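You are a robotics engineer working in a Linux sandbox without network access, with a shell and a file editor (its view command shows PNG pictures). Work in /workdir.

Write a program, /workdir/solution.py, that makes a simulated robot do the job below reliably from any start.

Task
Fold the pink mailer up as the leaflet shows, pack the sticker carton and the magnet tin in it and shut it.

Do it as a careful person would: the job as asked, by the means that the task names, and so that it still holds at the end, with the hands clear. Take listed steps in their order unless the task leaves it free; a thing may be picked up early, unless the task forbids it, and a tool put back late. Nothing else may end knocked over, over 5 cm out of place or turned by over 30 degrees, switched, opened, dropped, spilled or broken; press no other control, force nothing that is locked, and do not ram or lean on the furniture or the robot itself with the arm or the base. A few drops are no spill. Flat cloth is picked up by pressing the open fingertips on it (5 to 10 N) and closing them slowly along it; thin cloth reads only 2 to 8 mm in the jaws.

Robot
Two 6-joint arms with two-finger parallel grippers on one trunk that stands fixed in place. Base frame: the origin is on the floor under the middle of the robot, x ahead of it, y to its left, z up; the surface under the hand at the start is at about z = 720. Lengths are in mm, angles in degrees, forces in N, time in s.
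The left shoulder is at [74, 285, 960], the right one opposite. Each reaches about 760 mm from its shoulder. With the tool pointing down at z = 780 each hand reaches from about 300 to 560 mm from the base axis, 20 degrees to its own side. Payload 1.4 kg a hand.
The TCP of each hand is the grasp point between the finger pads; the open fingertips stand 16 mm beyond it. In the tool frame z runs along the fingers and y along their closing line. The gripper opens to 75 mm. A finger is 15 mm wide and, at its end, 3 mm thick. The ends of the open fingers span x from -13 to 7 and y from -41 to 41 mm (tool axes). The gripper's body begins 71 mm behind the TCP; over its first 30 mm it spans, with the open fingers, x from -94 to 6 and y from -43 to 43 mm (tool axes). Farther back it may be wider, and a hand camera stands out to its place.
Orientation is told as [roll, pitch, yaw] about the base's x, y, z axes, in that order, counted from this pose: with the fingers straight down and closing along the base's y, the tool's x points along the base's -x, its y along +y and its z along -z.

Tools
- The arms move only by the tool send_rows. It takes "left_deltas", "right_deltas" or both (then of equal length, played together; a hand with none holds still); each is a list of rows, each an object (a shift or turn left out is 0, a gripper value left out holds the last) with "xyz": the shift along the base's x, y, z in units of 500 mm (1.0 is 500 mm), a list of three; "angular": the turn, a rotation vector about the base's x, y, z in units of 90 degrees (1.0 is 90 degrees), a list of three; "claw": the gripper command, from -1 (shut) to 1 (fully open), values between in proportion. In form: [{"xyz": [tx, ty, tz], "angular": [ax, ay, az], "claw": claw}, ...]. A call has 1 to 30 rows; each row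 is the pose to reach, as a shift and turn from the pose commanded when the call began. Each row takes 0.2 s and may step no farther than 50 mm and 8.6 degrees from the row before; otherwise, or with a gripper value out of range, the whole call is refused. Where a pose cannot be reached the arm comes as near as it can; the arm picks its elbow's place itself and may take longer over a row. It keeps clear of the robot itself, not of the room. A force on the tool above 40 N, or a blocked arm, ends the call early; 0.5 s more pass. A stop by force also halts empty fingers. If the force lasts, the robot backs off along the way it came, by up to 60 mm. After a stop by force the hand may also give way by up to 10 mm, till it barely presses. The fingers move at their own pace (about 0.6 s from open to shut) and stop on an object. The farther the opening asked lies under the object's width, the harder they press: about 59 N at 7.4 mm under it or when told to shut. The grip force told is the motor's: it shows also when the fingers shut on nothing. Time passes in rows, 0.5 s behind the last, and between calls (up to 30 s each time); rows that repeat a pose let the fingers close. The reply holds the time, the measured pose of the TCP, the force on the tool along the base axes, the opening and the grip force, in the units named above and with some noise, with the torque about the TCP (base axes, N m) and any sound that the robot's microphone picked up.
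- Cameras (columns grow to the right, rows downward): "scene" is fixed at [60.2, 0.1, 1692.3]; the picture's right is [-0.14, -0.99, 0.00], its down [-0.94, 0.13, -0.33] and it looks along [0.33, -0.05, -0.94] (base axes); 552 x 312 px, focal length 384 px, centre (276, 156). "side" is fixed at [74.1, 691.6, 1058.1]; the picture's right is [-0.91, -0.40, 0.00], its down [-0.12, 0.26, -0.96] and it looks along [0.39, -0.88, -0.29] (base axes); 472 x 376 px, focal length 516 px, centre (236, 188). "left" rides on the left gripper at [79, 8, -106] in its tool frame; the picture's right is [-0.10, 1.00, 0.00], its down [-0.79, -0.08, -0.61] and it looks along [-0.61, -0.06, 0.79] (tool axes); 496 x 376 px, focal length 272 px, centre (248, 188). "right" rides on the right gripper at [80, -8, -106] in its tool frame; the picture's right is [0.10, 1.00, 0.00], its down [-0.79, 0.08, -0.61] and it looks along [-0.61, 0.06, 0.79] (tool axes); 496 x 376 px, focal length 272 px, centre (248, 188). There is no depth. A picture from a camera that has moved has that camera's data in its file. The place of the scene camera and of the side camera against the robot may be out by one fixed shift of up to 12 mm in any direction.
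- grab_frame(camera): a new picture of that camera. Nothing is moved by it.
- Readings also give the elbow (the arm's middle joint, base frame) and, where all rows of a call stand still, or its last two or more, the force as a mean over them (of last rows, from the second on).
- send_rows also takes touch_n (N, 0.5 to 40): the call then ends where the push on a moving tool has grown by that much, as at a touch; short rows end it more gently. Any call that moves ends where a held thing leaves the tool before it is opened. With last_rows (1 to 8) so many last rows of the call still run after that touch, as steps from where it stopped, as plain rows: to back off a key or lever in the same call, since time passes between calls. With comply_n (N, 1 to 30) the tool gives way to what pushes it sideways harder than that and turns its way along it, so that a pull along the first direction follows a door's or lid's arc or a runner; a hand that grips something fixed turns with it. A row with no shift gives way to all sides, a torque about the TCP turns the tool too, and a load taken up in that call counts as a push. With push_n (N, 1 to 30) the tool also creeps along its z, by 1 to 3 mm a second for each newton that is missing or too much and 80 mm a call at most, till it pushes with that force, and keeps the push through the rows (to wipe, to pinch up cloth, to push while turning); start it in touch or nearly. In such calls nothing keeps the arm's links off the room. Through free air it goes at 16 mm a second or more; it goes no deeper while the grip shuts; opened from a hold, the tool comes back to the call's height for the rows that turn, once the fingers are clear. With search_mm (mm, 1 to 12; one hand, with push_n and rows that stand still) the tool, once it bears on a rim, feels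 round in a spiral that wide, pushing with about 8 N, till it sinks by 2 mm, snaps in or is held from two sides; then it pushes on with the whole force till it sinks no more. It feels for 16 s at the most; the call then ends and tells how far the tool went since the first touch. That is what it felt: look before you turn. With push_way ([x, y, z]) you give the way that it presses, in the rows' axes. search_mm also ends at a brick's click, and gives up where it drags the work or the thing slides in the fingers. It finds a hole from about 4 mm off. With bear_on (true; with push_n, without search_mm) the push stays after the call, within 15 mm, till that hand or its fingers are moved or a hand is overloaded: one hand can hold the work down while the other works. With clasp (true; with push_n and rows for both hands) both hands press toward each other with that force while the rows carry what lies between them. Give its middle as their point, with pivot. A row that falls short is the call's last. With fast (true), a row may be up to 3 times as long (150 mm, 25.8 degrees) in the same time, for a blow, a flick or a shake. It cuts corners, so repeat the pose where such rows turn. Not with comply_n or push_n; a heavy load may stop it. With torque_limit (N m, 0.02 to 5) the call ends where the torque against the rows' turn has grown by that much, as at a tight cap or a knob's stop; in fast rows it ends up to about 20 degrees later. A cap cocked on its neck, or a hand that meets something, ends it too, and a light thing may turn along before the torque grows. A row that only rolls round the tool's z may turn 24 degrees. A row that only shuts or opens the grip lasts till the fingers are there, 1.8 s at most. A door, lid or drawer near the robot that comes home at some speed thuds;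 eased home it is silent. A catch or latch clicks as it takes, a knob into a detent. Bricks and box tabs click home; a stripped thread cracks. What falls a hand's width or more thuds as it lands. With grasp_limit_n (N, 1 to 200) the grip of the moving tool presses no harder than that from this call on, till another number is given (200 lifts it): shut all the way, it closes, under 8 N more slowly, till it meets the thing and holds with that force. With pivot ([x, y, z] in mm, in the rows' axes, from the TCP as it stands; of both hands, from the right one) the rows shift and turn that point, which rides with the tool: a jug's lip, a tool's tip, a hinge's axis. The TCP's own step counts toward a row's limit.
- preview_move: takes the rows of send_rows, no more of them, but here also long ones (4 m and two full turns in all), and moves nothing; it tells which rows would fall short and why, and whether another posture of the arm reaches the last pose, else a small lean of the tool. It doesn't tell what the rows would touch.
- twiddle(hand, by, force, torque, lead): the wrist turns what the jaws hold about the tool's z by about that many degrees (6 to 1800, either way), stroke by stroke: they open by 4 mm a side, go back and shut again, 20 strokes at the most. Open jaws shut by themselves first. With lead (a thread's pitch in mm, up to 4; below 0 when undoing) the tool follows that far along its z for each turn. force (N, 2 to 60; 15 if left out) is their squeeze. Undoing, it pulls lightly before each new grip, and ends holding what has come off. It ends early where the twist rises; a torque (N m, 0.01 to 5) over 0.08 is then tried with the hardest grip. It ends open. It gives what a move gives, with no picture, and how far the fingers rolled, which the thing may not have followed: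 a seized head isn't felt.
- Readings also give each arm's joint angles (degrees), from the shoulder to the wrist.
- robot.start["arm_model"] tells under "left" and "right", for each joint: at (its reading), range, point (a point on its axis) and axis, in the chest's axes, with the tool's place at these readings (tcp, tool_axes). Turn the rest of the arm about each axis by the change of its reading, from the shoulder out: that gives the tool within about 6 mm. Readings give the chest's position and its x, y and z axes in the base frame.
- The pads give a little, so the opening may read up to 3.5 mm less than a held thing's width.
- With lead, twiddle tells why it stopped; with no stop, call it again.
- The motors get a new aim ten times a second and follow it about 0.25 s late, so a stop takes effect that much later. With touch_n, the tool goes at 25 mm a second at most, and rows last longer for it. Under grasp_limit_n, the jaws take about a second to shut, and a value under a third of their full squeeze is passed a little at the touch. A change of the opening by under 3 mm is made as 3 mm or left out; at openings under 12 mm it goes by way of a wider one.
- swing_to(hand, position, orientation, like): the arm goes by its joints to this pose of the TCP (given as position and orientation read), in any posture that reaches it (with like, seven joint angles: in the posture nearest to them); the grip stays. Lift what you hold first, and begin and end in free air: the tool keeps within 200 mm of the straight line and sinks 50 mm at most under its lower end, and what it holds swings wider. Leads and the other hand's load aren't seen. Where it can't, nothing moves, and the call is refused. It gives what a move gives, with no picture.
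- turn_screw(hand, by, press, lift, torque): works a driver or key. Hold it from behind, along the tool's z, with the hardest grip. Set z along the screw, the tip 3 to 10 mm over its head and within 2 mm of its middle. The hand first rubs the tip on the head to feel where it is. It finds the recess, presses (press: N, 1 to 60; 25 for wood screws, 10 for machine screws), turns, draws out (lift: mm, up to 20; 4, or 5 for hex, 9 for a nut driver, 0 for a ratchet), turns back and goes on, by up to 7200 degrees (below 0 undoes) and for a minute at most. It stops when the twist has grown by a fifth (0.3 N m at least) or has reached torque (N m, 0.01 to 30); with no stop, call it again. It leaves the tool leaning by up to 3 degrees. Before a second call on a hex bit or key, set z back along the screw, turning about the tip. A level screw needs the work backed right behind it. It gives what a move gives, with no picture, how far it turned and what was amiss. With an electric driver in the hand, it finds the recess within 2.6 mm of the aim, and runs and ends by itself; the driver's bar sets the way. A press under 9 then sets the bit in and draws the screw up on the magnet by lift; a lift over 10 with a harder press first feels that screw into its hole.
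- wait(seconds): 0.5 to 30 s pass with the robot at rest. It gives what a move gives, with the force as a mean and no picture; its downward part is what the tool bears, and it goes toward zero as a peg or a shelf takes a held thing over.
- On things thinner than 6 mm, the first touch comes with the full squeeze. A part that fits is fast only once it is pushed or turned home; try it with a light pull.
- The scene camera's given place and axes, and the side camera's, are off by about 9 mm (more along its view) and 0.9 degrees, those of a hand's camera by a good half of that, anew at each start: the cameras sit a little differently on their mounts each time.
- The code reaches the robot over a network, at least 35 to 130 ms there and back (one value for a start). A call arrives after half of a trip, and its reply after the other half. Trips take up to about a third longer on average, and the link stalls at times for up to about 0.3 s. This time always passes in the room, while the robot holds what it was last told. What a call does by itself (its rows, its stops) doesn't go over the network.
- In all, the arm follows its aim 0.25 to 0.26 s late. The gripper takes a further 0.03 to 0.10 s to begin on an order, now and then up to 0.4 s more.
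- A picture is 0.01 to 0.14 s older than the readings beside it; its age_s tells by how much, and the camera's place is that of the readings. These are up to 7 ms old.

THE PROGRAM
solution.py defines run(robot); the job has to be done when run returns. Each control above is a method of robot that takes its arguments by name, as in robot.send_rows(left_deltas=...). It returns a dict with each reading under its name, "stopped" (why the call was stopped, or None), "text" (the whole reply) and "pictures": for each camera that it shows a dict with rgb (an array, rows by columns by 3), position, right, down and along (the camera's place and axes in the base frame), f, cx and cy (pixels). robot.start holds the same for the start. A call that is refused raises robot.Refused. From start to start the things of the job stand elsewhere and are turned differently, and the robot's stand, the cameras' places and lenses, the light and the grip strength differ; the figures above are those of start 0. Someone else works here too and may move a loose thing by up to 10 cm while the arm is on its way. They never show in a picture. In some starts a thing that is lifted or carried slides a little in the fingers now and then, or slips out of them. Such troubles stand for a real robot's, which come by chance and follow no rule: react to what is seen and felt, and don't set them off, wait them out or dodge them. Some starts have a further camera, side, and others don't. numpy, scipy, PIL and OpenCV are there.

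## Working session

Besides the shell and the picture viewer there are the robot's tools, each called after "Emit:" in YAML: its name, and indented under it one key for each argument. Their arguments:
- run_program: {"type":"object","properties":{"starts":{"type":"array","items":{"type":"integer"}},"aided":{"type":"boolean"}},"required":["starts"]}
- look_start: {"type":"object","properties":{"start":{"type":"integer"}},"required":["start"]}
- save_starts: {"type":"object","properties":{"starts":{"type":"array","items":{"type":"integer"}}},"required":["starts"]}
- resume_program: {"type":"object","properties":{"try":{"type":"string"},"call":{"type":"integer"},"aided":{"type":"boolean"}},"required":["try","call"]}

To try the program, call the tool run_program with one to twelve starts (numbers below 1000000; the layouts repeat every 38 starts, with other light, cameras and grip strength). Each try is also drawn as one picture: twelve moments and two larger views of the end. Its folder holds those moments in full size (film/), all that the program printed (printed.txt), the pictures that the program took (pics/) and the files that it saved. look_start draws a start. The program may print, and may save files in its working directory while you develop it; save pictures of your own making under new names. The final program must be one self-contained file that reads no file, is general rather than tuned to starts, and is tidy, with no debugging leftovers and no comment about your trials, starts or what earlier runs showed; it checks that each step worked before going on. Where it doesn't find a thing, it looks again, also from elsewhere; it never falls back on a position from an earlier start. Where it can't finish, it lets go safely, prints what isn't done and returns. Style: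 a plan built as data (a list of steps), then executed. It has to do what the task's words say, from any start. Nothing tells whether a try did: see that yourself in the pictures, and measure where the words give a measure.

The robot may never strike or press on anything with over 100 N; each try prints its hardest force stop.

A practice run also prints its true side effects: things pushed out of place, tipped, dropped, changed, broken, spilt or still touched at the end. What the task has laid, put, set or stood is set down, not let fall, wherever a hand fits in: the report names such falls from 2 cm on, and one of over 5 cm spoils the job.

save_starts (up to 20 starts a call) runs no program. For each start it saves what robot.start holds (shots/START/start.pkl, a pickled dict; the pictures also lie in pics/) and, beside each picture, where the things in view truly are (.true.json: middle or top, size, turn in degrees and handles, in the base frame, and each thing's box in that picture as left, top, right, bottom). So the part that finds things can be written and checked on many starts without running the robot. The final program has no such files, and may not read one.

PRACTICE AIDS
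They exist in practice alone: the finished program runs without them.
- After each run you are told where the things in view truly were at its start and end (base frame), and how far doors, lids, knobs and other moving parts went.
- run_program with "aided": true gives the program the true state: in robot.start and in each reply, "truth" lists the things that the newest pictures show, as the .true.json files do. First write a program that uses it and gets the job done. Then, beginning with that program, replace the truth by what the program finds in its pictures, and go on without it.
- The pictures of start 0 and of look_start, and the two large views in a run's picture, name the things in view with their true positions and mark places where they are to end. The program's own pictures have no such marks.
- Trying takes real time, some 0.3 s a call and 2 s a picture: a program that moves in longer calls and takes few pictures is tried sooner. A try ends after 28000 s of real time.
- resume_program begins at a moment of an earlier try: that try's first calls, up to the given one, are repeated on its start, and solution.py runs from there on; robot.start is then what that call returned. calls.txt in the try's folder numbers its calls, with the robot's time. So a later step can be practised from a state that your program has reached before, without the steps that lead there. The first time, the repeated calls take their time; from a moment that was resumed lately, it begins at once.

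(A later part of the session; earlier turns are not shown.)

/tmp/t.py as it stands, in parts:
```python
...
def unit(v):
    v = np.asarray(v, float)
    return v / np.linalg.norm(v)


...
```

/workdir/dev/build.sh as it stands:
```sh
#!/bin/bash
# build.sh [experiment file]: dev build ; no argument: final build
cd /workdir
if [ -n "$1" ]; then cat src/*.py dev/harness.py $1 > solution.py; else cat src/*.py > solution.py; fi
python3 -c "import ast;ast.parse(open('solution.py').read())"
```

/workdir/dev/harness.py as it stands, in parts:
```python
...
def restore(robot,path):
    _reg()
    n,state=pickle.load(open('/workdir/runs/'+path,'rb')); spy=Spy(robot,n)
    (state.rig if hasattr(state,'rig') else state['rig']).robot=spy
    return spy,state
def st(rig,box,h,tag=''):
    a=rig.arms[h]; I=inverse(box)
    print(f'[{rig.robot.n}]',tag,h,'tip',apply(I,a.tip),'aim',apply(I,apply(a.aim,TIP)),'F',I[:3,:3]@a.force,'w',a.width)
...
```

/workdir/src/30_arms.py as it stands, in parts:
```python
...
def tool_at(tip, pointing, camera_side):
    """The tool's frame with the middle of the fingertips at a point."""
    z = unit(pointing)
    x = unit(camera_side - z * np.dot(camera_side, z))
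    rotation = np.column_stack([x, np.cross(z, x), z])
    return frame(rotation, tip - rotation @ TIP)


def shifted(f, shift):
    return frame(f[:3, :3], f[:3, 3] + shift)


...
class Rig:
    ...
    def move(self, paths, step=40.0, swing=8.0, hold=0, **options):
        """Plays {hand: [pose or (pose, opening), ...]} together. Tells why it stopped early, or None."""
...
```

Emit:
resume_program:
  try: "007_start24"
  call: 24
  aided: true

```text
start 24: the program ran to its end; ended at 89 s after 47 calls; force stops 0; side effects: order box is still touched; picture: runs/009_start24/film.png
truly, at the start (base frame, mm): pink mailer middle [320.0, -9.0, 721.0], turned -87.0 degrees; sticker carton middle [391.0, 304.0, 728.0], turned 54.0 degrees; pink mailer inside top [324.0, -9.0, 723.0], turned -87.0 degrees; magnet tin middle [417.0, -287.0, 728.0], turned 41.0 degrees; pink mailer left outer wall middle [314.0, 114.0, 721.0], turned to -0.0 degrees (shut 90.0, open 0.0); pink mailer left wall top middle [312.0, 147.0, 721.0], turned to 0.0 degrees (shut 90.0, open 0.0); pink mailer left inner wall middle [310.0, 179.0, 721.0], turned to 0.0 degrees (shut 90.0, open 0.0); pink mailer left back ear middle [399.0, 110.0, 721.0], turned to 0.0 degrees (shut 90.0, open 0.0); pink mailer left front ear middle [230.0, 101.0, 721.0], turned to -0.0 degrees (shut 90.0, open 0.0); pink mailer back wall middle [406.0, -5.0, 721.0], turned to -0.0 degrees (shut 90.0, open 0.0); pink mailer front wall middle [235.0, -14.0, 721.0], turned to 0.0 degrees (shut 90.0, open 0.0); pink mailer left lid wing middle [486.0, 103.0, 721.0], turned to 0.0 degrees (shut 90.0, open 0.0); pink mailer lid middle [490.0, 0.0, 721.0], turned to -0.0 degrees (shut 90.0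, open 0.0); pink mailer right outer wall middle [327.0, -132.0, 721.0], turned to -0.0 degrees (shut 90.0, open 0.0); pink mailer right back ear middle [411.0, -119.0, 721.0], turned to 0.0 degrees (shut 90.0, open 0.0); pink mailer right front ear middle [242.0, -128.0, 721.0], turned to -0.0 degrees (shut 90.0, open 0.0)
truly, at the end (base frame, mm): pink mailer middle [320.0, -9.0, 721.0], turned -87.0 degrees; sticker carton middle [391.0, 304.0, 728.0], turned 54.0 degrees; pink mailer inside top [324.0, -9.0, 723.0], turned -87.0 degrees; magnet tin middle [417.0, -287.0, 728.0], turned 41.0 degrees; pink mailer right outer wall middle [327.0, -132.0, 721.0], turned to 0.0 degrees (shut 90.0, open 0.0); pink mailer left inner wall middle [310.0, 179.0, 723.0], turned to 1.3 degrees (shut 90.0, open 0.0); pink mailer back wall middle [406.0, -4.0, 721.0], turned to 0.0 degrees (shut 90.0, open 0.0); pink mailer front wall middle [235.0, -13.0, 721.0], turned to 0.0 degrees (shut 90.0, open 0.0); pink mailer left wall top middle [312.0, 147.0, 722.0], turned to 1.2 degrees (shut 90.0, open 0.0); pink mailer right back ear middle [411.0, -119.0, 721.0], turned to 0.0 degrees (shut 90.0, open 0.0); pink mailer right wall top middle [328.0, -165.0, 721.0], turned to -0.0 degrees (shut 90.0, open 0.0); pink mailer right front ear middle [242.0, -128.0, 721.0], turned to 0.0 degrees (shut 90.0, open 0.0); pink mailer left outer wall middle [314.0, 114.0, 721.0], turned to -0.0 degrees (shut 90.0, open 0.0); pink mailer right inner wall middle [330.0, -197.0, 721.0], turned to -0.0 degrees (shut 90.0, open 0.0); pink mailer left back ear middle [399.0, 110.0, 722.0], turned to 0.0 degrees (shut 90.0, open 0.0); pink mailer left front ear middle [230.0, 101.0, 722.0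], turned to 0.0 degrees (shut 90.0, open 0.0)
truly, parts that move: pink mailer left outer wall turns from 90 (shut) to 0 (open) degrees: -0 at the start, -0 to 3.4 on the way, -0 at the end; pink mailer left wall top turns from 90 (shut) to 0 (open) degrees: 0 at the start, 0 to 1.3 on the way, 1.2 at the end; pink mailer left inner wall turns from 90 (shut) to 0 (open) degrees: 0 at the start, 0 to 1.3 on the way, 1.3 at the end; pink mailer left back ear turns from 90 (shut) to 0 (open) degrees: 0 at the start, 0 to 0 on the way, 0 at the end; pink mailer left front ear turns from 90 (shut) to 0 (open) degrees: -0 at the start, -0 to -0 on the way, 0 at the end; pink mailer back wall turns from 90 (shut) to 0 (open) degrees: -0 at the start, -0 to -0 on the way, 0 at the end; pink mailer front wall turns from 90 (shut) to 0 (open) degrees: 0 at the start, 0 to 0 on the way, 0 at the end; pink mailer left lid wing turns from 90 (shut) to 0 (open) degrees: 0 at the start, 0 to 0 on the way, 0 at the end
w 0.0
vert closed
[28]  left tip [-228.8    1.1   -0.3] aim [-229.    0.   -2.] F [-0.5  0.3  3.4] w 0.0
[29]  left tip [-218.3    0.8    0. ] aim [-212.   -0.   -1.] F [-2.7  0.   1.3] w 0.0
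      [320.0, -9.0, 721.0] [0.0, -0.0, 0.0]
[31]  left tip [-217.7   -0.1    9. ] aim [-212.    0.   12.] F [-0.5 -1.  -1.7] w 0.0
      [320.0, -9.0, 721.0] [0.9, 0.2, 0.1]
[33]  left tip [-212.2   -0.5   27.4] aim [-208.   -0.   30.] F [-0.2  0.6 -0.9] w 0.0
      [320.0, -9.0, 721.0] [0.9, 0.2, 0.1]
tilt12 single
[37]  left tip [-212.2    1.6    3. ] aim [-211.3    0.     0.9] F [-0.6  0.1  4.9] w 29.9
[38]  left tip [-201.2    0.2    2.6] aim [-194.3    0.     1.9] F [-2.2 -0.8  2.3] w 30.1
      [320.0, -9.0, 721.0] [0.9, 0.2, 0.1]
[40]  left tip [-200.5   -0.2   11.5] aim [-194.3    0.    14.9] F [-0.4  1.  -2. ] w 30.1
      [320.0, -9.0, 721.0] [3.2, 1.3, 1.0]
[42]  left tip [-195.2   -0.6   30.2] aim [-190.3   -0.    32.9] F [-0.1  0.3 -1.9] w 30.1
      [320.0, -9.0, 721.0] [0.2, 1.2, 1.2]
neg tilt
[46]  left tip [-229.1    1.     0.1] aim [-229.    -0.    -1.6] F [-0.3 -0.1  1.8] w 0.0
[47]  left tip [-219.9   -0.1    0.3] aim [-212.    -0.    -0.6] F [-4.5 -2.2  1. ] w 0.0
      [320.0, -9.0, 721.0] [0.1, 1.2, 1.2]
[49]  left tip [-217.     0.6   10.6] aim [-212.     0.    12.4] F [ 0.5  2.1 -2.9] w 0.0
      [320.0, -9.0, 721.0] [0.5, 1.1, 1.1]
[51]  left tip [-212.6   -0.    27.6] aim [-208.    -0.    30.4] F [-0.6 -0.7  0.1] w 0.0
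      [320.0, -9.0, 721.0] [0.5, 1.1, 1.1]
x side
[55]  left tip [-232.2    0.4    0.2] aim [-232.5   -0.    -2. ] F [-0.7 -2.   5.6] w 0.0
[56]  left tip [-229.3    0.2    0.6] aim [-215.5   -0.    -1. ] F [-5.  -0.2  7.3] w 0.0
      [320.0, -9.0, 721.0] [0.5, 1.1, 1.1]
[58]  left tip [-221.8   -1.8    8.5] aim [-215.5   -0.    12. ] F [-0.5  0.9 -3.4] w 0.0
      [320.0, -9.0, 721.0] [3.4, 1.3, 1.1]
[60]  left tip [-215.8    0.4   27. ] aim [-211.5   -0.    30. ] F [-0.2 -0.4 -1.1] w 0.0
      [320.0, -9.0, 721.0] [0.2, 1.2, 1.3]
x side tilt
[64]  left tip [-232.4   -1.3    1.3] aim [-232.4    0.    -3.3] F [-1.5 -5.  11.9] w 0.0
[65]  left tip [-229.9   -1.3    0.9] aim [-215.4    0.    -2.3] F [-9.7 -2.1 16.6] w 0.0
      [320.0, -9.0, 721.0] [0.2, 1.2, 1.3]
[67]  left tip [-220.3   -0.7    7.9] aim [-215.4    0.    10.7] F [-0.1  0.1 -1.7] w 0.0
      [320.0, -9.0, 721.0] [-0.0, 1.2, 1.3]
[69]  left tip [-215.    -1.    26.2] aim [-211.4   -0.    28.7] F [-0.4  1.2 -0.4] w 0.0
      [320.0, -9.0, 721.0] [-0.0, 1.2, 1.3]
```

```bash
cd /workdir; cat > dev/e5.py <<'E'
def run(robot):
    spy,S=restore(robot,'007_start24/ck_0024.pkl'); rig,box=S['rig'],S['box']
    B=lambda tip,z,x: box@tool_at(np.array(tip,float),z,np.array(x,float))
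    H=B((40,0,2),(-.1,0,-1),(0,-1,0))
    rig.move({'right':[(shifted(H,(0,0,80)),0),shifted(H,(0,0,10))]}); rig.move({'right':[shifted(H,(0,0,-25))]},step=8); st(rig,box,'right')
    def ang(tag=''):
        spy.grab_frame(camera='side'); T={t['name']:t for t in spy.truth}
        print('     ',spy.n,tag,T['pink mailer']['centre'],[(T[n]['now']) for n in('pink mailer left outer wall','pink mailer left wall top','pink mailer left inner wall') if n in T])
    w=30
    L=lambda x,z,t=.2: shifted(B((x,0,z),(t,0,-1),(0,-1,0)),box[:3,:3]@((w/2)*unit((1,0,t))))
    rig.move({'left':[(L(-226,50),w),L(-226,10)]}); rig.move({'left':[L(-226,-2)]},step=6)
    rig.move({'left':[L(-198,0)]},step=4); st(rig,box,'left'); ang()
    rig.move({'left':[L(-198,15)]},step=4); st(rig,box,'left'); ang()
    rig.move({'left':[L(-193,35,.5)]},step=4); st(rig,box,'left'); ang()
    rig.move({'left':[L(-175,35,1)]},step=4); st(rig,box,'left'); ang()
    rig.move({'left':[L(-150,35,1)]},step=6); st(rig,box,'left'); ang()
    for a in (45,70,90,110,130):
        r=45; P=lambda a: L(-93-r*np.cos(np.radians(a))-2,r*np.sin(np.radians(a)),1.5)
        rig.move({'left':[P(a-20),P(a)]},step=8); ang(f'to {a}');st(rig,box,'left')
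        rig.move({'left':[P(a-20),P(a-40)]},step=8); ang('released')
    spy.wait(seconds=10); ang('wait')
E
dev/build.sh dev/e5.py
```

```text
(no output)
```

Emit:
resume_program:
  try: "007_start24"
  call: 24
  aided: true

```text
start 24: the program ran to its end; ended at 83 s after 36 calls; force stops 0; side effects: order box is still touched; picture: runs/010_start24/film.png
truly, at the start (base frame, mm): pink mailer middle [320.0, -9.0, 721.0], turned -87.0 degrees; sticker carton middle [391.0, 304.0, 728.0], turned 54.0 degrees; pink mailer inside top [324.0, -9.0, 723.0], turned -87.0 degrees; magnet tin middle [417.0, -287.0, 728.0], turned 41.0 degrees; pink mailer left outer wall middle [314.0, 114.0, 721.0], turned to -0.0 degrees (shut 90.0, open 0.0); pink mailer left wall top middle [312.0, 147.0, 721.0], turned to 0.0 degrees (shut 90.0, open 0.0); pink mailer left inner wall middle [310.0, 179.0, 721.0], turned to 0.0 degrees (shut 90.0, open 0.0); pink mailer left back ear middle [399.0, 110.0, 721.0], turned to 0.0 degrees (shut 90.0, open 0.0); pink mailer left front ear middle [230.0, 101.0, 721.0], turned to -0.0 degrees (shut 90.0, open 0.0); pink mailer back wall middle [406.0, -5.0, 721.0], turned to -0.0 degrees (shut 90.0, open 0.0); pink mailer front wall middle [235.0, -14.0, 721.0], turned to 0.0 degrees (shut 90.0, open 0.0); pink mailer left lid wing middle [486.0, 103.0, 721.0], turned to 0.0 degrees (shut 90.0, open 0.0); pink mailer lid middle [490.0, 0.0, 721.0], turned to -0.0 degrees (shut 90.0, open 0.0); pink mailer right outer wall middle [327.0, -132.0, 721.0], turned to -0.0 degrees (shut 90.0, open 0.0); pink mailer right back ear middle [411.0, -119.0, 721.0], turned to 0.0 degrees (shut 90.0, open 0.0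); pink mailer right front ear middle [242.0, -128.0, 721.0], turned to -0.0 degrees (shut 90.0, open 0.0)
truly, at the end (base frame, mm): pink mailer middle [322.0, -16.0, 721.0], turned -87.0 degrees; sticker carton middle [391.0, 304.0, 728.0], turned 54.0 degrees; pink mailer inside top [326.0, -16.0, 723.0], turned -87.0 degrees; magnet tin middle [417.0, -287.0, 728.0], turned 41.0 degrees; pink mailer left outer wall middle [315.0, 107.0, 721.0], turned to -0.0 degrees (shut 90.0, open 0.0); pink mailer left wall top middle [313.0, 140.0, 722.0], turned to 0.1 degrees (shut 90.0, open 0.0); pink mailer right outer wall middle [328.0, -139.0, 722.0], turned to 0.0 degrees (shut 90.0, open 0.0); pink mailer back wall middle [408.0, -11.0, 722.0], turned to 0.0 degrees (shut 90.0, open 0.0); pink mailer front wall middle [236.0, -21.0, 722.0], turned to 0.0 degrees (shut 90.0, open 0.0); pink mailer left inner wall middle [311.0, 172.0, 722.0], turned to 0.0 degrees (shut 90.0, open 0.0); pink mailer left back ear middle [400.0, 103.0, 722.0], turned to 0.0 degrees (shut 90.0, open 0.0); pink mailer left front ear middle [231.0, 94.0, 722.0], turned to 0.0 degrees (shut 90.0, open 0.0); pink mailer right back ear middle [413.0, -126.0, 722.0], turned to 0.0 degrees (shut 90.0, open 0.0); pink mailer right front ear middle [243.0, -136.0, 722.0], turned to 0.0 degrees (shut 90.0, open 0.0); pink mailer right wall top middle [330.0, -172.0, 722.0], turned to -0.0 degrees (shut 90.0, open 0.0); pink mailer right inner wall middle [332.0, -204.0, 722.0], turned to -0.0 degrees (shut 90.0, open 0.0)
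truly, parts that move: pink mailer left outer wall turns from 90 (shut) to 0 (open) degrees: -0 at the start, -0 to 5.9 on the way, -0 at the end; pink mailer left wall top turns from 90 (shut) to 0 (open) degrees: 0 at the start, -0.1 to 7.2 on the way, 0.1 at the end; pink mailer left inner wall turns from 90 (shut) to 0 (open) degrees: 0 at the start, -0.1 to 6.7 on the way, 0 at the end; pink mailer left back ear turns from 90 (shut) to 0 (open) degrees: 0 at the start, 0 to 0 on the way, 0 at the end; pink mailer left front ear turns from 90 (shut) to 0 (open) degrees: -0 at the start, -0 to -0 on the way, 0 at the end; pink mailer back wall turns from 90 (shut) to 0 (open) degrees: -0 at the start, -0 to -0 on the way, 0 at the end; pink mailer front wall turns from 90 (shut) to 0 (open) degrees: 0 at the start, 0 to 0 on the way, 0 at the end; pink mailer left lid wing turns from 90 (shut) to 0 (open) degrees: 0 at the start, 0 to 0 on the way, 0 at the end
[26]  right tip [39.2  1.2  1.7] aim [ 40.  -0. -23.] F [ 4.  -4.1 14.7] w 0.0
[29]  left tip [-199.4   -0.4    2.5] aim [-183.3    0.     2.9] F [-5.2 -0.2  2.5] w 30.7
      30  [320.0, -9.0, 721.0] [0.0, -0.0, -0.0]
[31]  left tip [-199.3    0.1   12.9] aim [-183.3    0.    17.9] F [-2.9  0.9 -1.9] w 30.6
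      32  [320.0, -9.0, 721.0] [3.3, 1.6, 1.3]
[33]  left tip [-196.1    0.    33.5] aim [-179.6    0.    41.7] F [-4.   1.7 -0.5] w 30.7
      34  [320.0, -9.0, 721.0] [5.9, 7.2, 6.7]
[35]  left tip [-173.7   -0.8   39. ] aim [-164.4   -0.    45.6] F [-0.  -0.6  2.2] w 30.2
      36  [322.0, -16.0, 721.0] [0.3, -0.1, -0.1]
[37]  left tip [-140.5    0.8   45.2] aim [-139.4    0.    45.6] F [-0.2 -0.3  0.6] w 30.2
      38  [322.0, -16.0, 721.0] [0.3, -0.1, -0.1]
      40 to 45 [322.0, -16.0, 721.0] [0.3, -0.1, -0.1]
[40]  left tip [-119.6   -0.6   42. ] aim [-118.5   -0.    44.3] F [-0.2  1.5 -1.1] w 30.2
      42 released [322.0, -16.0, 721.0] [-0.0, 0.1, 0.0]
      44 to 70 [322.0, -16.0, 721.0] [-0.0, 0.1, 0.0]
[44]  left tip [-102.8   -1.1   53.5] aim [-102.1   -0.    54.8] F [ 0.   0.5 -1.4] w 30.2
      46 released [322.0, -16.0, 721.0] [-0.0, 0.1, 0.0]
      48 to 90 [322.0, -16.0, 721.0] [-0.0, 0.1, 0.0]
[48]  left tip [-88.1  -0.8  56.2] aim [-86.7   0.   57.5] F [-1.  -0.1  0.3] w 30.2
      50 released [322.0, -16.0, 721.0] [-0.0, 0.1, 0.0]
      52 to 110 [322.0, -16.0, 721.0] [-0.0, 0.1, 0.0]
[52]  left tip [-71.9   0.1  56.8] aim [-71.3   0.   54.8] F [0.7 0.1 1.1] w 30.2
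      54 released [322.0, -16.0, 721.0] [-0.0, 0.1, 0.0]
      56 to 130 [322.0, -16.0, 721.0] [-0.0, 0.1, 0.0]
[56]  left tip [-59.3  -1.1  47.6] aim [-57.8   0.   47. ] F [-1.1 -1.4  2.4] w 30.2
      58 released [322.0, -16.0, 721.0] [-0.0, 0.1, 0.0]
      60 wait [322.0, -16.0, 721.0] [-0.0, 0.1, 0.0]
```

```bash
cd /workdir && ls -la . src dev runs && wc -l src/*.py dev/*.py
```

```text
.:
total 72
drwxr-xr-x  9 agent agent  4096 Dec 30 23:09 .
drwxr-xr-x 22 root  root   4096 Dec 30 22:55 ..
drwxr-xr-x  2 agent agent  4096 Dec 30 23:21 dev
drwxr-xr-x  2 agent agent  4096 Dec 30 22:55 pics
drwxr-xr-x 11 agent agent  4096 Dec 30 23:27 runs
drwxr-xr-x 40 agent agent  4096 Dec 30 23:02 shots
-rw-r--r--  1 agent agent 31304 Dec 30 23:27 solution.py
drwxr-xr-x  2 agent agent  4096 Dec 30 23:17 src
drwxr-xr-x  3 agent agent  4096 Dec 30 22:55 start0
drwxr-xr-x  2 agent agent  4096 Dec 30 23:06 v

dev:
total 72
drwxr-xr-x 2 agent agent 4096 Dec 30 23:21 .
drwxr-xr-x 9 agent agent 4096 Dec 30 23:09 ..
-rw-r--r-- 1 agent agent 1861 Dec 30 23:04 base0.py
-rwxr-xr-x 1 agent agent  256 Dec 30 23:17 build.sh
-rw-r--r-- 1 agent agent 1507 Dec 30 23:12 cal_a.py
-rw-r--r-- 1 agent agent 2181 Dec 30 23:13 cal_b.py
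-rw-r--r-- 1 agent agent 2525 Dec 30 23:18 cal_c.py
-rw-r--r-- 1 agent agent 1062 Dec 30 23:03 dev_geo.py
-rw-r--r-- 1 agent agent  955 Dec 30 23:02 dev_tab.py
-rw-r--r-- 1 agent agent  682 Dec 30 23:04 e1.py
-rw-r--r-- 1 agent agent  824 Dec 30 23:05 e2.py
-rw-r--r-- 1 agent agent 1197 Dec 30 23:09 e3.py
-rw-r--r-- 1 agent agent 1082 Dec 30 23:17 e4.py
-rw-r--r-- 1 agent agent 1489 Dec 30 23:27 e5.py
-rw-r--r-- 1 agent agent 2213 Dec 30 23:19 harness.py
-rw-r--r-- 1 agent agent  997 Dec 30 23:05 kin0.py
-rw-r--r-- 1 agent agent  640 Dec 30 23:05 mont.py
-rw-r--r-- 1 agent agent 2948 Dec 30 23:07 util.py

runs:
total 44
drwxr-xr-x 11 agent agent 4096 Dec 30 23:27 .
drwxr-xr-x  9 agent agent 4096 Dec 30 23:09 ..
drwxr-xr-x  4 agent agent 4096 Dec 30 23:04 003_start24
drwxr-xr-x  4 agent agent 4096 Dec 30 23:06 004_start24
drwxr-xr-x  4 agent agent 4096 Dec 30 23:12 005_start24
drwxr-xr-x  4 agent agent 4096 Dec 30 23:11 005_start4
drwxr-xr-x  4 agent agent 4096 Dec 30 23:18 006_start24
drwxr-xr-x  4 agent agent 4096 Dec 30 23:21 007_start24
drwxr-xr-x  4 agent agent 4096 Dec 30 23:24 008_start24
drwxr-xr-x  4 agent agent 4096 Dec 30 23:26 009_start24
drwxr-xr-x  4 agent agent 4096 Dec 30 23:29 010_start24

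src:
total 48
drwxr-xr-x 2 agent agent 4096 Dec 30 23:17 .
drwxr-xr-x 9 agent agent 4096 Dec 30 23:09 ..
-rw-r--r-- 1 agent agent 4541 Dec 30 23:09 10_geometry.py
-rw-r--r-- 1 agent agent 9839 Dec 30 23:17 20_vision.py
-rw-r--r-- 1 agent agent 8661 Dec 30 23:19 30_arms.py
-rw-r--r-- 1 agent agent 4561 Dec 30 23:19 40_calibrate.py
  123 src/10_geometry.py
  196 src/20_vision.py
  192 src/30_arms.py
   87 src/40_calibrate.py
   32 dev/base0.py
   22 dev/cal_a.py
   35 dev/cal_b.py
   38 dev/cal_c.py
   19 dev/dev_geo.py
   19 dev/dev_tab.py
   14 dev/e1.py
   17 dev/e2.py
   19 dev/e3.py
   18 dev/e4.py
   21 dev/e5.py
   45 dev/harness.py
   18 dev/kin0.py
   11 dev/mont.py
   51 dev/util.py
  977 total
```

```bash
cd /workdir && cat src/10_geometry.py src/30_arms.py
```

```text
import cv2
import numpy as np
from scipy.optimize import least_squares
from scipy.spatial.transform import Rotation

# ---------------------------------------------------------------- frames

TABLE_Z = 720.0
UP = np.array([0.0, 0.0, 1.0])
TOOL_DOWN = np.diag([-1.0, 1.0, -1.0])
HANDS = ("left", "right")


def unit(v):
    v = np.asarray(v, float)
    return v / np.linalg.norm(v)


def turn(axis, degrees):
    return Rotation.from_rotvec(unit(axis) * np.radians(degrees)).as_matrix()


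def frame(rotation=None, position=(0, 0, 0)):
    result = np.eye(4)
    if rotation is not None:
        result[:3, :3] = rotation
    result[:3, 3] = position
    return result


def inverse(f):
    return frame(f[:3, :3].T, -f[:3, :3].T @ f[:3, 3])


def apply(f, points):
    return np.asarray(points, float) @ f[:3, :3].T + f[:3, 3]


def twist(x):
    """The frame given by a rotation vector in degrees and a shift."""
    return frame(cv2.Rodrigues(np.radians(np.asarray(x[:3], float)))[0], x[3:6])


def turn_about(point, axis, degrees):
    rotation = turn(axis, degrees)
    return frame(rotation, point - rotation @ np.asarray(point, float))


def on_table(x, y, yaw):
    return frame(turn(UP, yaw), (x, y, TABLE_Z))


def yaw_of(f):
    return np.degrees(np.arctan2(f[1, 0], f[0, 0]))


def wrap(degrees):
    return (degrees + 180.0) % 360.0 - 180.0


# ---------------------------------------------------------------- the mailer
# The mailer's frame lies on the table under the middle of its floor, with x
# along its long side and y toward the lid. Outlines are those of the flat blank.

CARD = 2.6
FLOOR_X, FLOOR_Y, WALL = 93.1, 56.5, 59.2
EAR_X, EAR_END = 89.9, 142.2
TOP_X, INNER_X, INNER_END = 152.3, 159.2, 217.0
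LID_Y, TUCK_Y, TUCK_END = 115.7, 225.3, 278.0
WING_X, WING_END = 82.0, 131.7
SLOT_X, SLOT_Y = (84.3, 88.7), (18.0, 42.0)


def mirrored(points, sx=1, sy=1):
    return [(sx * x, sy * y) for x, y in points]


def both_halves(points):
    return points + mirrored(points, sx=-1)[::-1]


def mailer_panels():
    """name: (parent, a point of the hinge, the way from the hinge into the panel, outline)."""
    notch = [(10 * np.sin(a), -LID_Y + 10 * np.cos(a)) for a in np.radians([90, 68, 45, 22, 1])]
    corner = [(58.5 + 19 * np.cos(a), TUCK_END - 19 + 19 * np.sin(a)) for a in np.radians([0, 22, 45, 68, 90])]
    panels = {
        "floor": (None, None, None, both_halves([(FLOOR_X, -FLOOR_Y), (FLOOR_X, FLOOR_Y)])),
        "front": ("floor", (0, -FLOOR_Y), (0, -1), both_halves([(EAR_X, -FLOOR_Y), (EAR_X, -LID_Y)] + notch)),
        "back": ("floor", (0, FLOOR_Y), (0, 1), both_halves([(EAR_X, FLOOR_Y), (EAR_X, LID_Y)])),
        "lid": ("back", (0, LID_Y), (0, 1), both_halves([(WING_X, LID_Y), (WING_X, TUCK_Y)])),
        "tuck": ("lid", (0, TUCK_Y), (0, 1), both_halves([(77.5, TUCK_Y)] + corner)),
    }
    ear = [(EAR_X, 59.8), (138.5, 60.6), (EAR_END, 64.5), (EAR_END, 97.8), (117.3, 111.8), (EAR_X, 113.8)]
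    wing = [(WING_X, 117.8), (94, 120.7), (104, 127.2), (113.8, 136.6), (123.7, 151), (WING_END, 164),
            (WING_END, 200.8), (WING_X, 218.3)]
    for s, side in ((-1, "left"), (1, "right")):
        def strip(x0, y0, x1, y1):
            return mirrored([(x0, -y0), (x1, -y1), (x1, y1), (x0, y0)], s)
        panels[side + " outer"] = ("floor", (s * FLOOR_X, 0), (s, 0), strip(FLOOR_X, 58, TOP_X, 58))
        panels[side + " top"] = (side + " outer", (s * TOP_X, 0), (s, 0), strip(TOP_X, 54.8, INNER_X, 54.6))
        panels[side + " inner"] = (side + " top", (s * INNER_X, 0), (s, 0), strip(INNER_X, 54.6, INNER_END, 51.8))
        panels[side + " front ear"] = ("front", (s * EAR_X, 0), (s, 0), mirrored(ear, s, -1))
        panels[side + " back ear"] = ("back", (s * EAR_X, 0), (s, 0), mirrored(ear, s))
        panels[side + " wing"] = ("lid", (s * WING_X, 0), (s, 0), mirrored(wing, s))
    return panels


PANELS = mailer_panels()
SLOTS = [mirrored([(SLOT_X[0], SLOT_Y[0]), (SLOT_X[1], SLOT_Y[0]), (SLOT_X[1], SLOT_Y[1]), (SLOT_X[0], SLOT_Y[1])],
                  sx, sy) for sx in (-1, 1) for sy in (-1, 1)]


def panel_frames(angles):
    """Where each panel of the flat blank goes when the creases stand at these angles."""
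    frames = {}
    for name, (parent, hinge, way, _) in PANELS.items():
        if parent is None:
            frames[name] = np.eye(4)
        elif angles.get(name):
            frames[name] = frames[parent] @ turn_about((*hinge, CARD / 2), (way[1], -way[0], 0), angles[name])
        else:
            frames[name] = frames[parent]
    return frames

# ---------------------------------------------------------------- the arms

JOINT_RANGE = np.array([[-148, 173], [-88, 118], [20, 175], [-88, 88], [2, 178], [-118, 118]], float)
UPPER_ARM, FOREARM, FOREARM_RISE, WRIST = 264.0, 245.0, 60.0, 74.0
WRIST_TO_TCP = np.array([44.0, 0.0, 166.3])
TIP = np.array([0.5, 0.0, 16.0])
FULL_WIDTH = 75.0


class Trouble(Exception):
    """A step that could not be done."""


def spin(axis, degrees):
    """A turn about one of the three coordinate axes."""
    c, s = np.cos(np.radians(degrees)), np.sin(np.radians(degrees))
    i, j = (axis + 1) % 3, (axis + 2) % 3
    rotation = np.eye(3)
    rotation[i, i], rotation[i, j], rotation[j, i], rotation[j, j] = c, -s, s, c
    return rotation


def arm_links(side, q):
    """The frames of turret, upper arm, forearm, wrist, hand and tool; side is 1 on the left and -1 on the right."""
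    steps = (((60, 300 * side, 960), 2, -side * q[0]), ((20, 0, 0), 1, q[1]), ((0, 0, UPPER_ARM), 1, q[2]),
             ((-FOREARM_RISE, 0, FOREARM), 1, q[3]), ((0, 0, WRIST), 0, side * (90 - q[4])))
    links = [np.eye(4)]
    for shift, axis, angle in steps:
        links.append(links[-1] @ frame(spin(axis, angle), shift))
    roll = spin(2, -side * q[5])
    return links[1:] + [links[-1] @ frame(roll, roll @ WRIST_TO_TCP)]


def arm_joints(side, tool):
    """The joint angles that put the tool there, or None beyond the arm's length."""
    x, z = tool[:3, 0], tool[:3, 2]
    wrist = apply(tool, -WRIST_TO_TCP) - (60, 300 * side, 960)
    heading = np.arctan2(wrist[1], wrist[0])
    out, across = np.array([np.cos(heading), np.sin(heading), 0]), np.array([-np.sin(heading), np.cos(heading), 0])
    pitch = np.arctan2(z @ out, z[2]) % (2 * np.pi)
    inward = np.cos(pitch) * out - np.sin(pitch) * UP
    roll = np.arctan2(np.cross(z, inward) @ x, inward @ x)
    r, h = wrist @ out - WRIST * np.sin(pitch) - 20, wrist[2] - WRIST * np.cos(pitch)
    a, b, d = UPPER_ARM, np.hypot(FOREARM, FOREARM_RISE), np.hypot(r, h)
    if not 60 < d < a + b:
        return None
    shoulder = np.arctan2(r, h) - np.arccos((a * a + d * d - b * b) / (2 * a * d))
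    elbow = np.pi - np.arccos((a * a + b * b - d * d) / (2 * a * b)) + np.arctan2(FOREARM_RISE, FOREARM)
    return np.degrees([-side * heading, shoulder, elbow, pitch - shoulder - elbow,
                       np.pi / 2 + side * np.arcsin(np.clip(z @ across, -1, 1)), -side * roll])


def tool_at(tip, pointing, camera_side):
    """The tool's frame with the middle of the fingertips at a point."""
    z = unit(pointing)
    x = unit(camera_side - z * np.dot(camera_side, z))
    rotation = np.column_stack([x, np.cross(z, x), z])
    return frame(rotation, tip - rotation @ TIP)


def shifted(f, shift):
    return frame(f[:3, :3], f[:3, 3] + shift)


def between(a, b, share):
    rotation = cv2.Rodrigues(cv2.Rodrigues(b[:3, :3] @ a[:3, :3].T)[0] * share)[0] @ a[:3, :3]
    return frame(rotation, a[:3, 3] + share * (b[:3, 3] - a[:3, 3]))


def apart(a, b):
    """The distance and the angle between two frames."""
    cosine = (np.trace(b[:3, :3] @ a[:3, :3].T) - 1) / 2
    return np.linalg.norm(b[:3, 3] - a[:3, 3]), np.degrees(np.arccos(np.clip(cosine, -1, 1)))


class Arm:
    """One arm: what it reads, what it was told, and how the truth differs from both."""

    def __init__(self, name, start):
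        self.name, self.side = name, 1 if name == "left" else -1
        self.offsets, self.shift = np.zeros(6), np.zeros(3)
        self.read(start)
        self.command, self.opening = self.reading, FULL_WIDTH
        self.mount = inverse(self.reading) @ Picture(start["pictures"][name]).camera

    def read(self, reply):
        rotation = Rotation.from_euler("xyz", reply[self.name + "_orientation"], degrees=True).as_matrix()
        self.reading = frame(rotation @ TOOL_DOWN, reply[self.name + "_position"])
        self.width = reply[self.name + "_width"]
        self.force = np.array(reply[self.name + "_ft_force"])

    def as_true(self, tool):
        q = arm_joints(self.side, tool)
        return tool if q is None else shifted(arm_links(self.side, q + self.offsets)[-1], self.shift)

    def joints_for(self, pose):
        q = arm_joints(self.side, shifted(pose, -self.shift))
        return None if q is None else q - self.offsets

    @property
    def pose(self):
        return self.as_true(self.reading)

    @property
    def aim(self):
        return self.as_true(self.command)

    @property
    def tip(self):
        return apply(self.pose, TIP)

    def margin(self, pose):
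        """How many degrees the joints stay inside their ranges at a true pose."""
        q = self.joints_for(pose)
        return -90.0 if q is None else min((q - JOINT_RANGE[:, 0]).min(), (JOINT_RANGE[:, 1] - q).min())


class Rig:
    """Moves the hands along true poses and takes pictures with true camera places."""

    def __init__(self, robot):
        self.robot = robot
        self.arms = {name: Arm(name, robot.start) for name in HANDS}
        self.scene_fix = np.eye(4)

    def take(self, reply):
        for arm in self.arms.values():
            arm.read(reply)
        return reply

    def move(self, paths, step=40.0, swing=8.0, hold=0, **options):
        """Plays {hand: [pose or (pose, opening), ...]} together. Tells why it stopped early, or None."""
        legs = max(len(path) for path in paths.values())
        now = {name: (self.arms[name].aim, self.arms[name].opening) for name in paths}
        rows = {name: [] for name in paths}
        for leg in range(legs):
            goals = {name: path[min(leg, len(path) - 1)] for name, path in paths.items()}
            goals = {name: goal if isinstance(goal, tuple) else (goal, now[name][1]) for name, goal in goals.items()}
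            gaps = np.array([apart(now[name][0], goals[name][0]) for name in paths])
            count = max(1, int(np.ceil((gaps / (step, swing)).max() - 1e-3)))
            for name in paths:
                (a, open_a), (b, open_b) = now[name], goals[name]
                rows[name] += [(between(a, b, share), open_a + share * (open_b - open_a))
                               for share in np.arange(1, count + 1) / count]
            now = goals
        for name in paths:
            rows[name] += rows[name][-1:] * hold
            if min(self.arms[name].margin(pose) for pose, _ in rows[name]) < -3:
                raise Trouble(f"the {name} hand cannot reach")
        for first in range(0, len(rows[name]), 30):
            stopped = self.send({name: rows[name][first:first + 30] for name in paths}, options)
            if stopped:
                return stopped
        return None

    def send(self, rows, options):
        deltas, ends = {}, {}
        for name, poses in rows.items():
            arm = self.arms[name]
            deltas[name + "_deltas"] = []
            for pose, opening in poses:
                goal = arm_links(arm.side, arm.joints_for(pose))[-1]
                swing = Rotation.from_matrix(goal[:3, :3] @ arm.command[:3, :3].T).as_rotvec(degrees=True)
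                deltas[name + "_deltas"].append({"xyz": ((goal[:3, 3] - arm.command[:3, 3]) / 500).tolist(),
                                                 "angular": (swing / 90).tolist(),
                                                 "claw": float(np.clip(2 * opening / FULL_WIDTH - 1, -1, 1))})
            ends[name] = (goal, opening)
        reply = self.take(self.robot.send_rows(**deltas, **options))
        for name, (goal, opening) in ends.items():
            arm = self.arms[name]
            arm.command, arm.opening = arm.reading if reply["stopped"] or "push_n" in options else goal, opening
        return reply["stopped"]

    def settle(self, goals, within=0.8, tries=3):
        """Trims the commands of hands in free air till they truly stand at their goals."""
        for _ in range(tries):
            errors = {name: goal[:3, 3] - self.arms[name].pose[:3, 3] for name, goal in goals.items()}
            errors = {name: error for name, error in errors.items() if np.linalg.norm(error) > within}
            if not errors:
                break
            self.move({name: [frame(goals[name][:3, :3], self.arms[name].aim[:3, 3] + error)]
                       for name, error in errors.items()})

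    def look(self, name):
        picture = Picture(self.robot.grab_frame(camera=name)["pictures"][name])
        if name in self.arms:
            picture.camera = self.arms[name].pose @ self.arms[name].mount
            hide_gripper(picture, self.arms[name].pose, self.arms[name].width, 6)
        else:
            picture.camera = self.scene_fix @ picture.camera
        return picture
```

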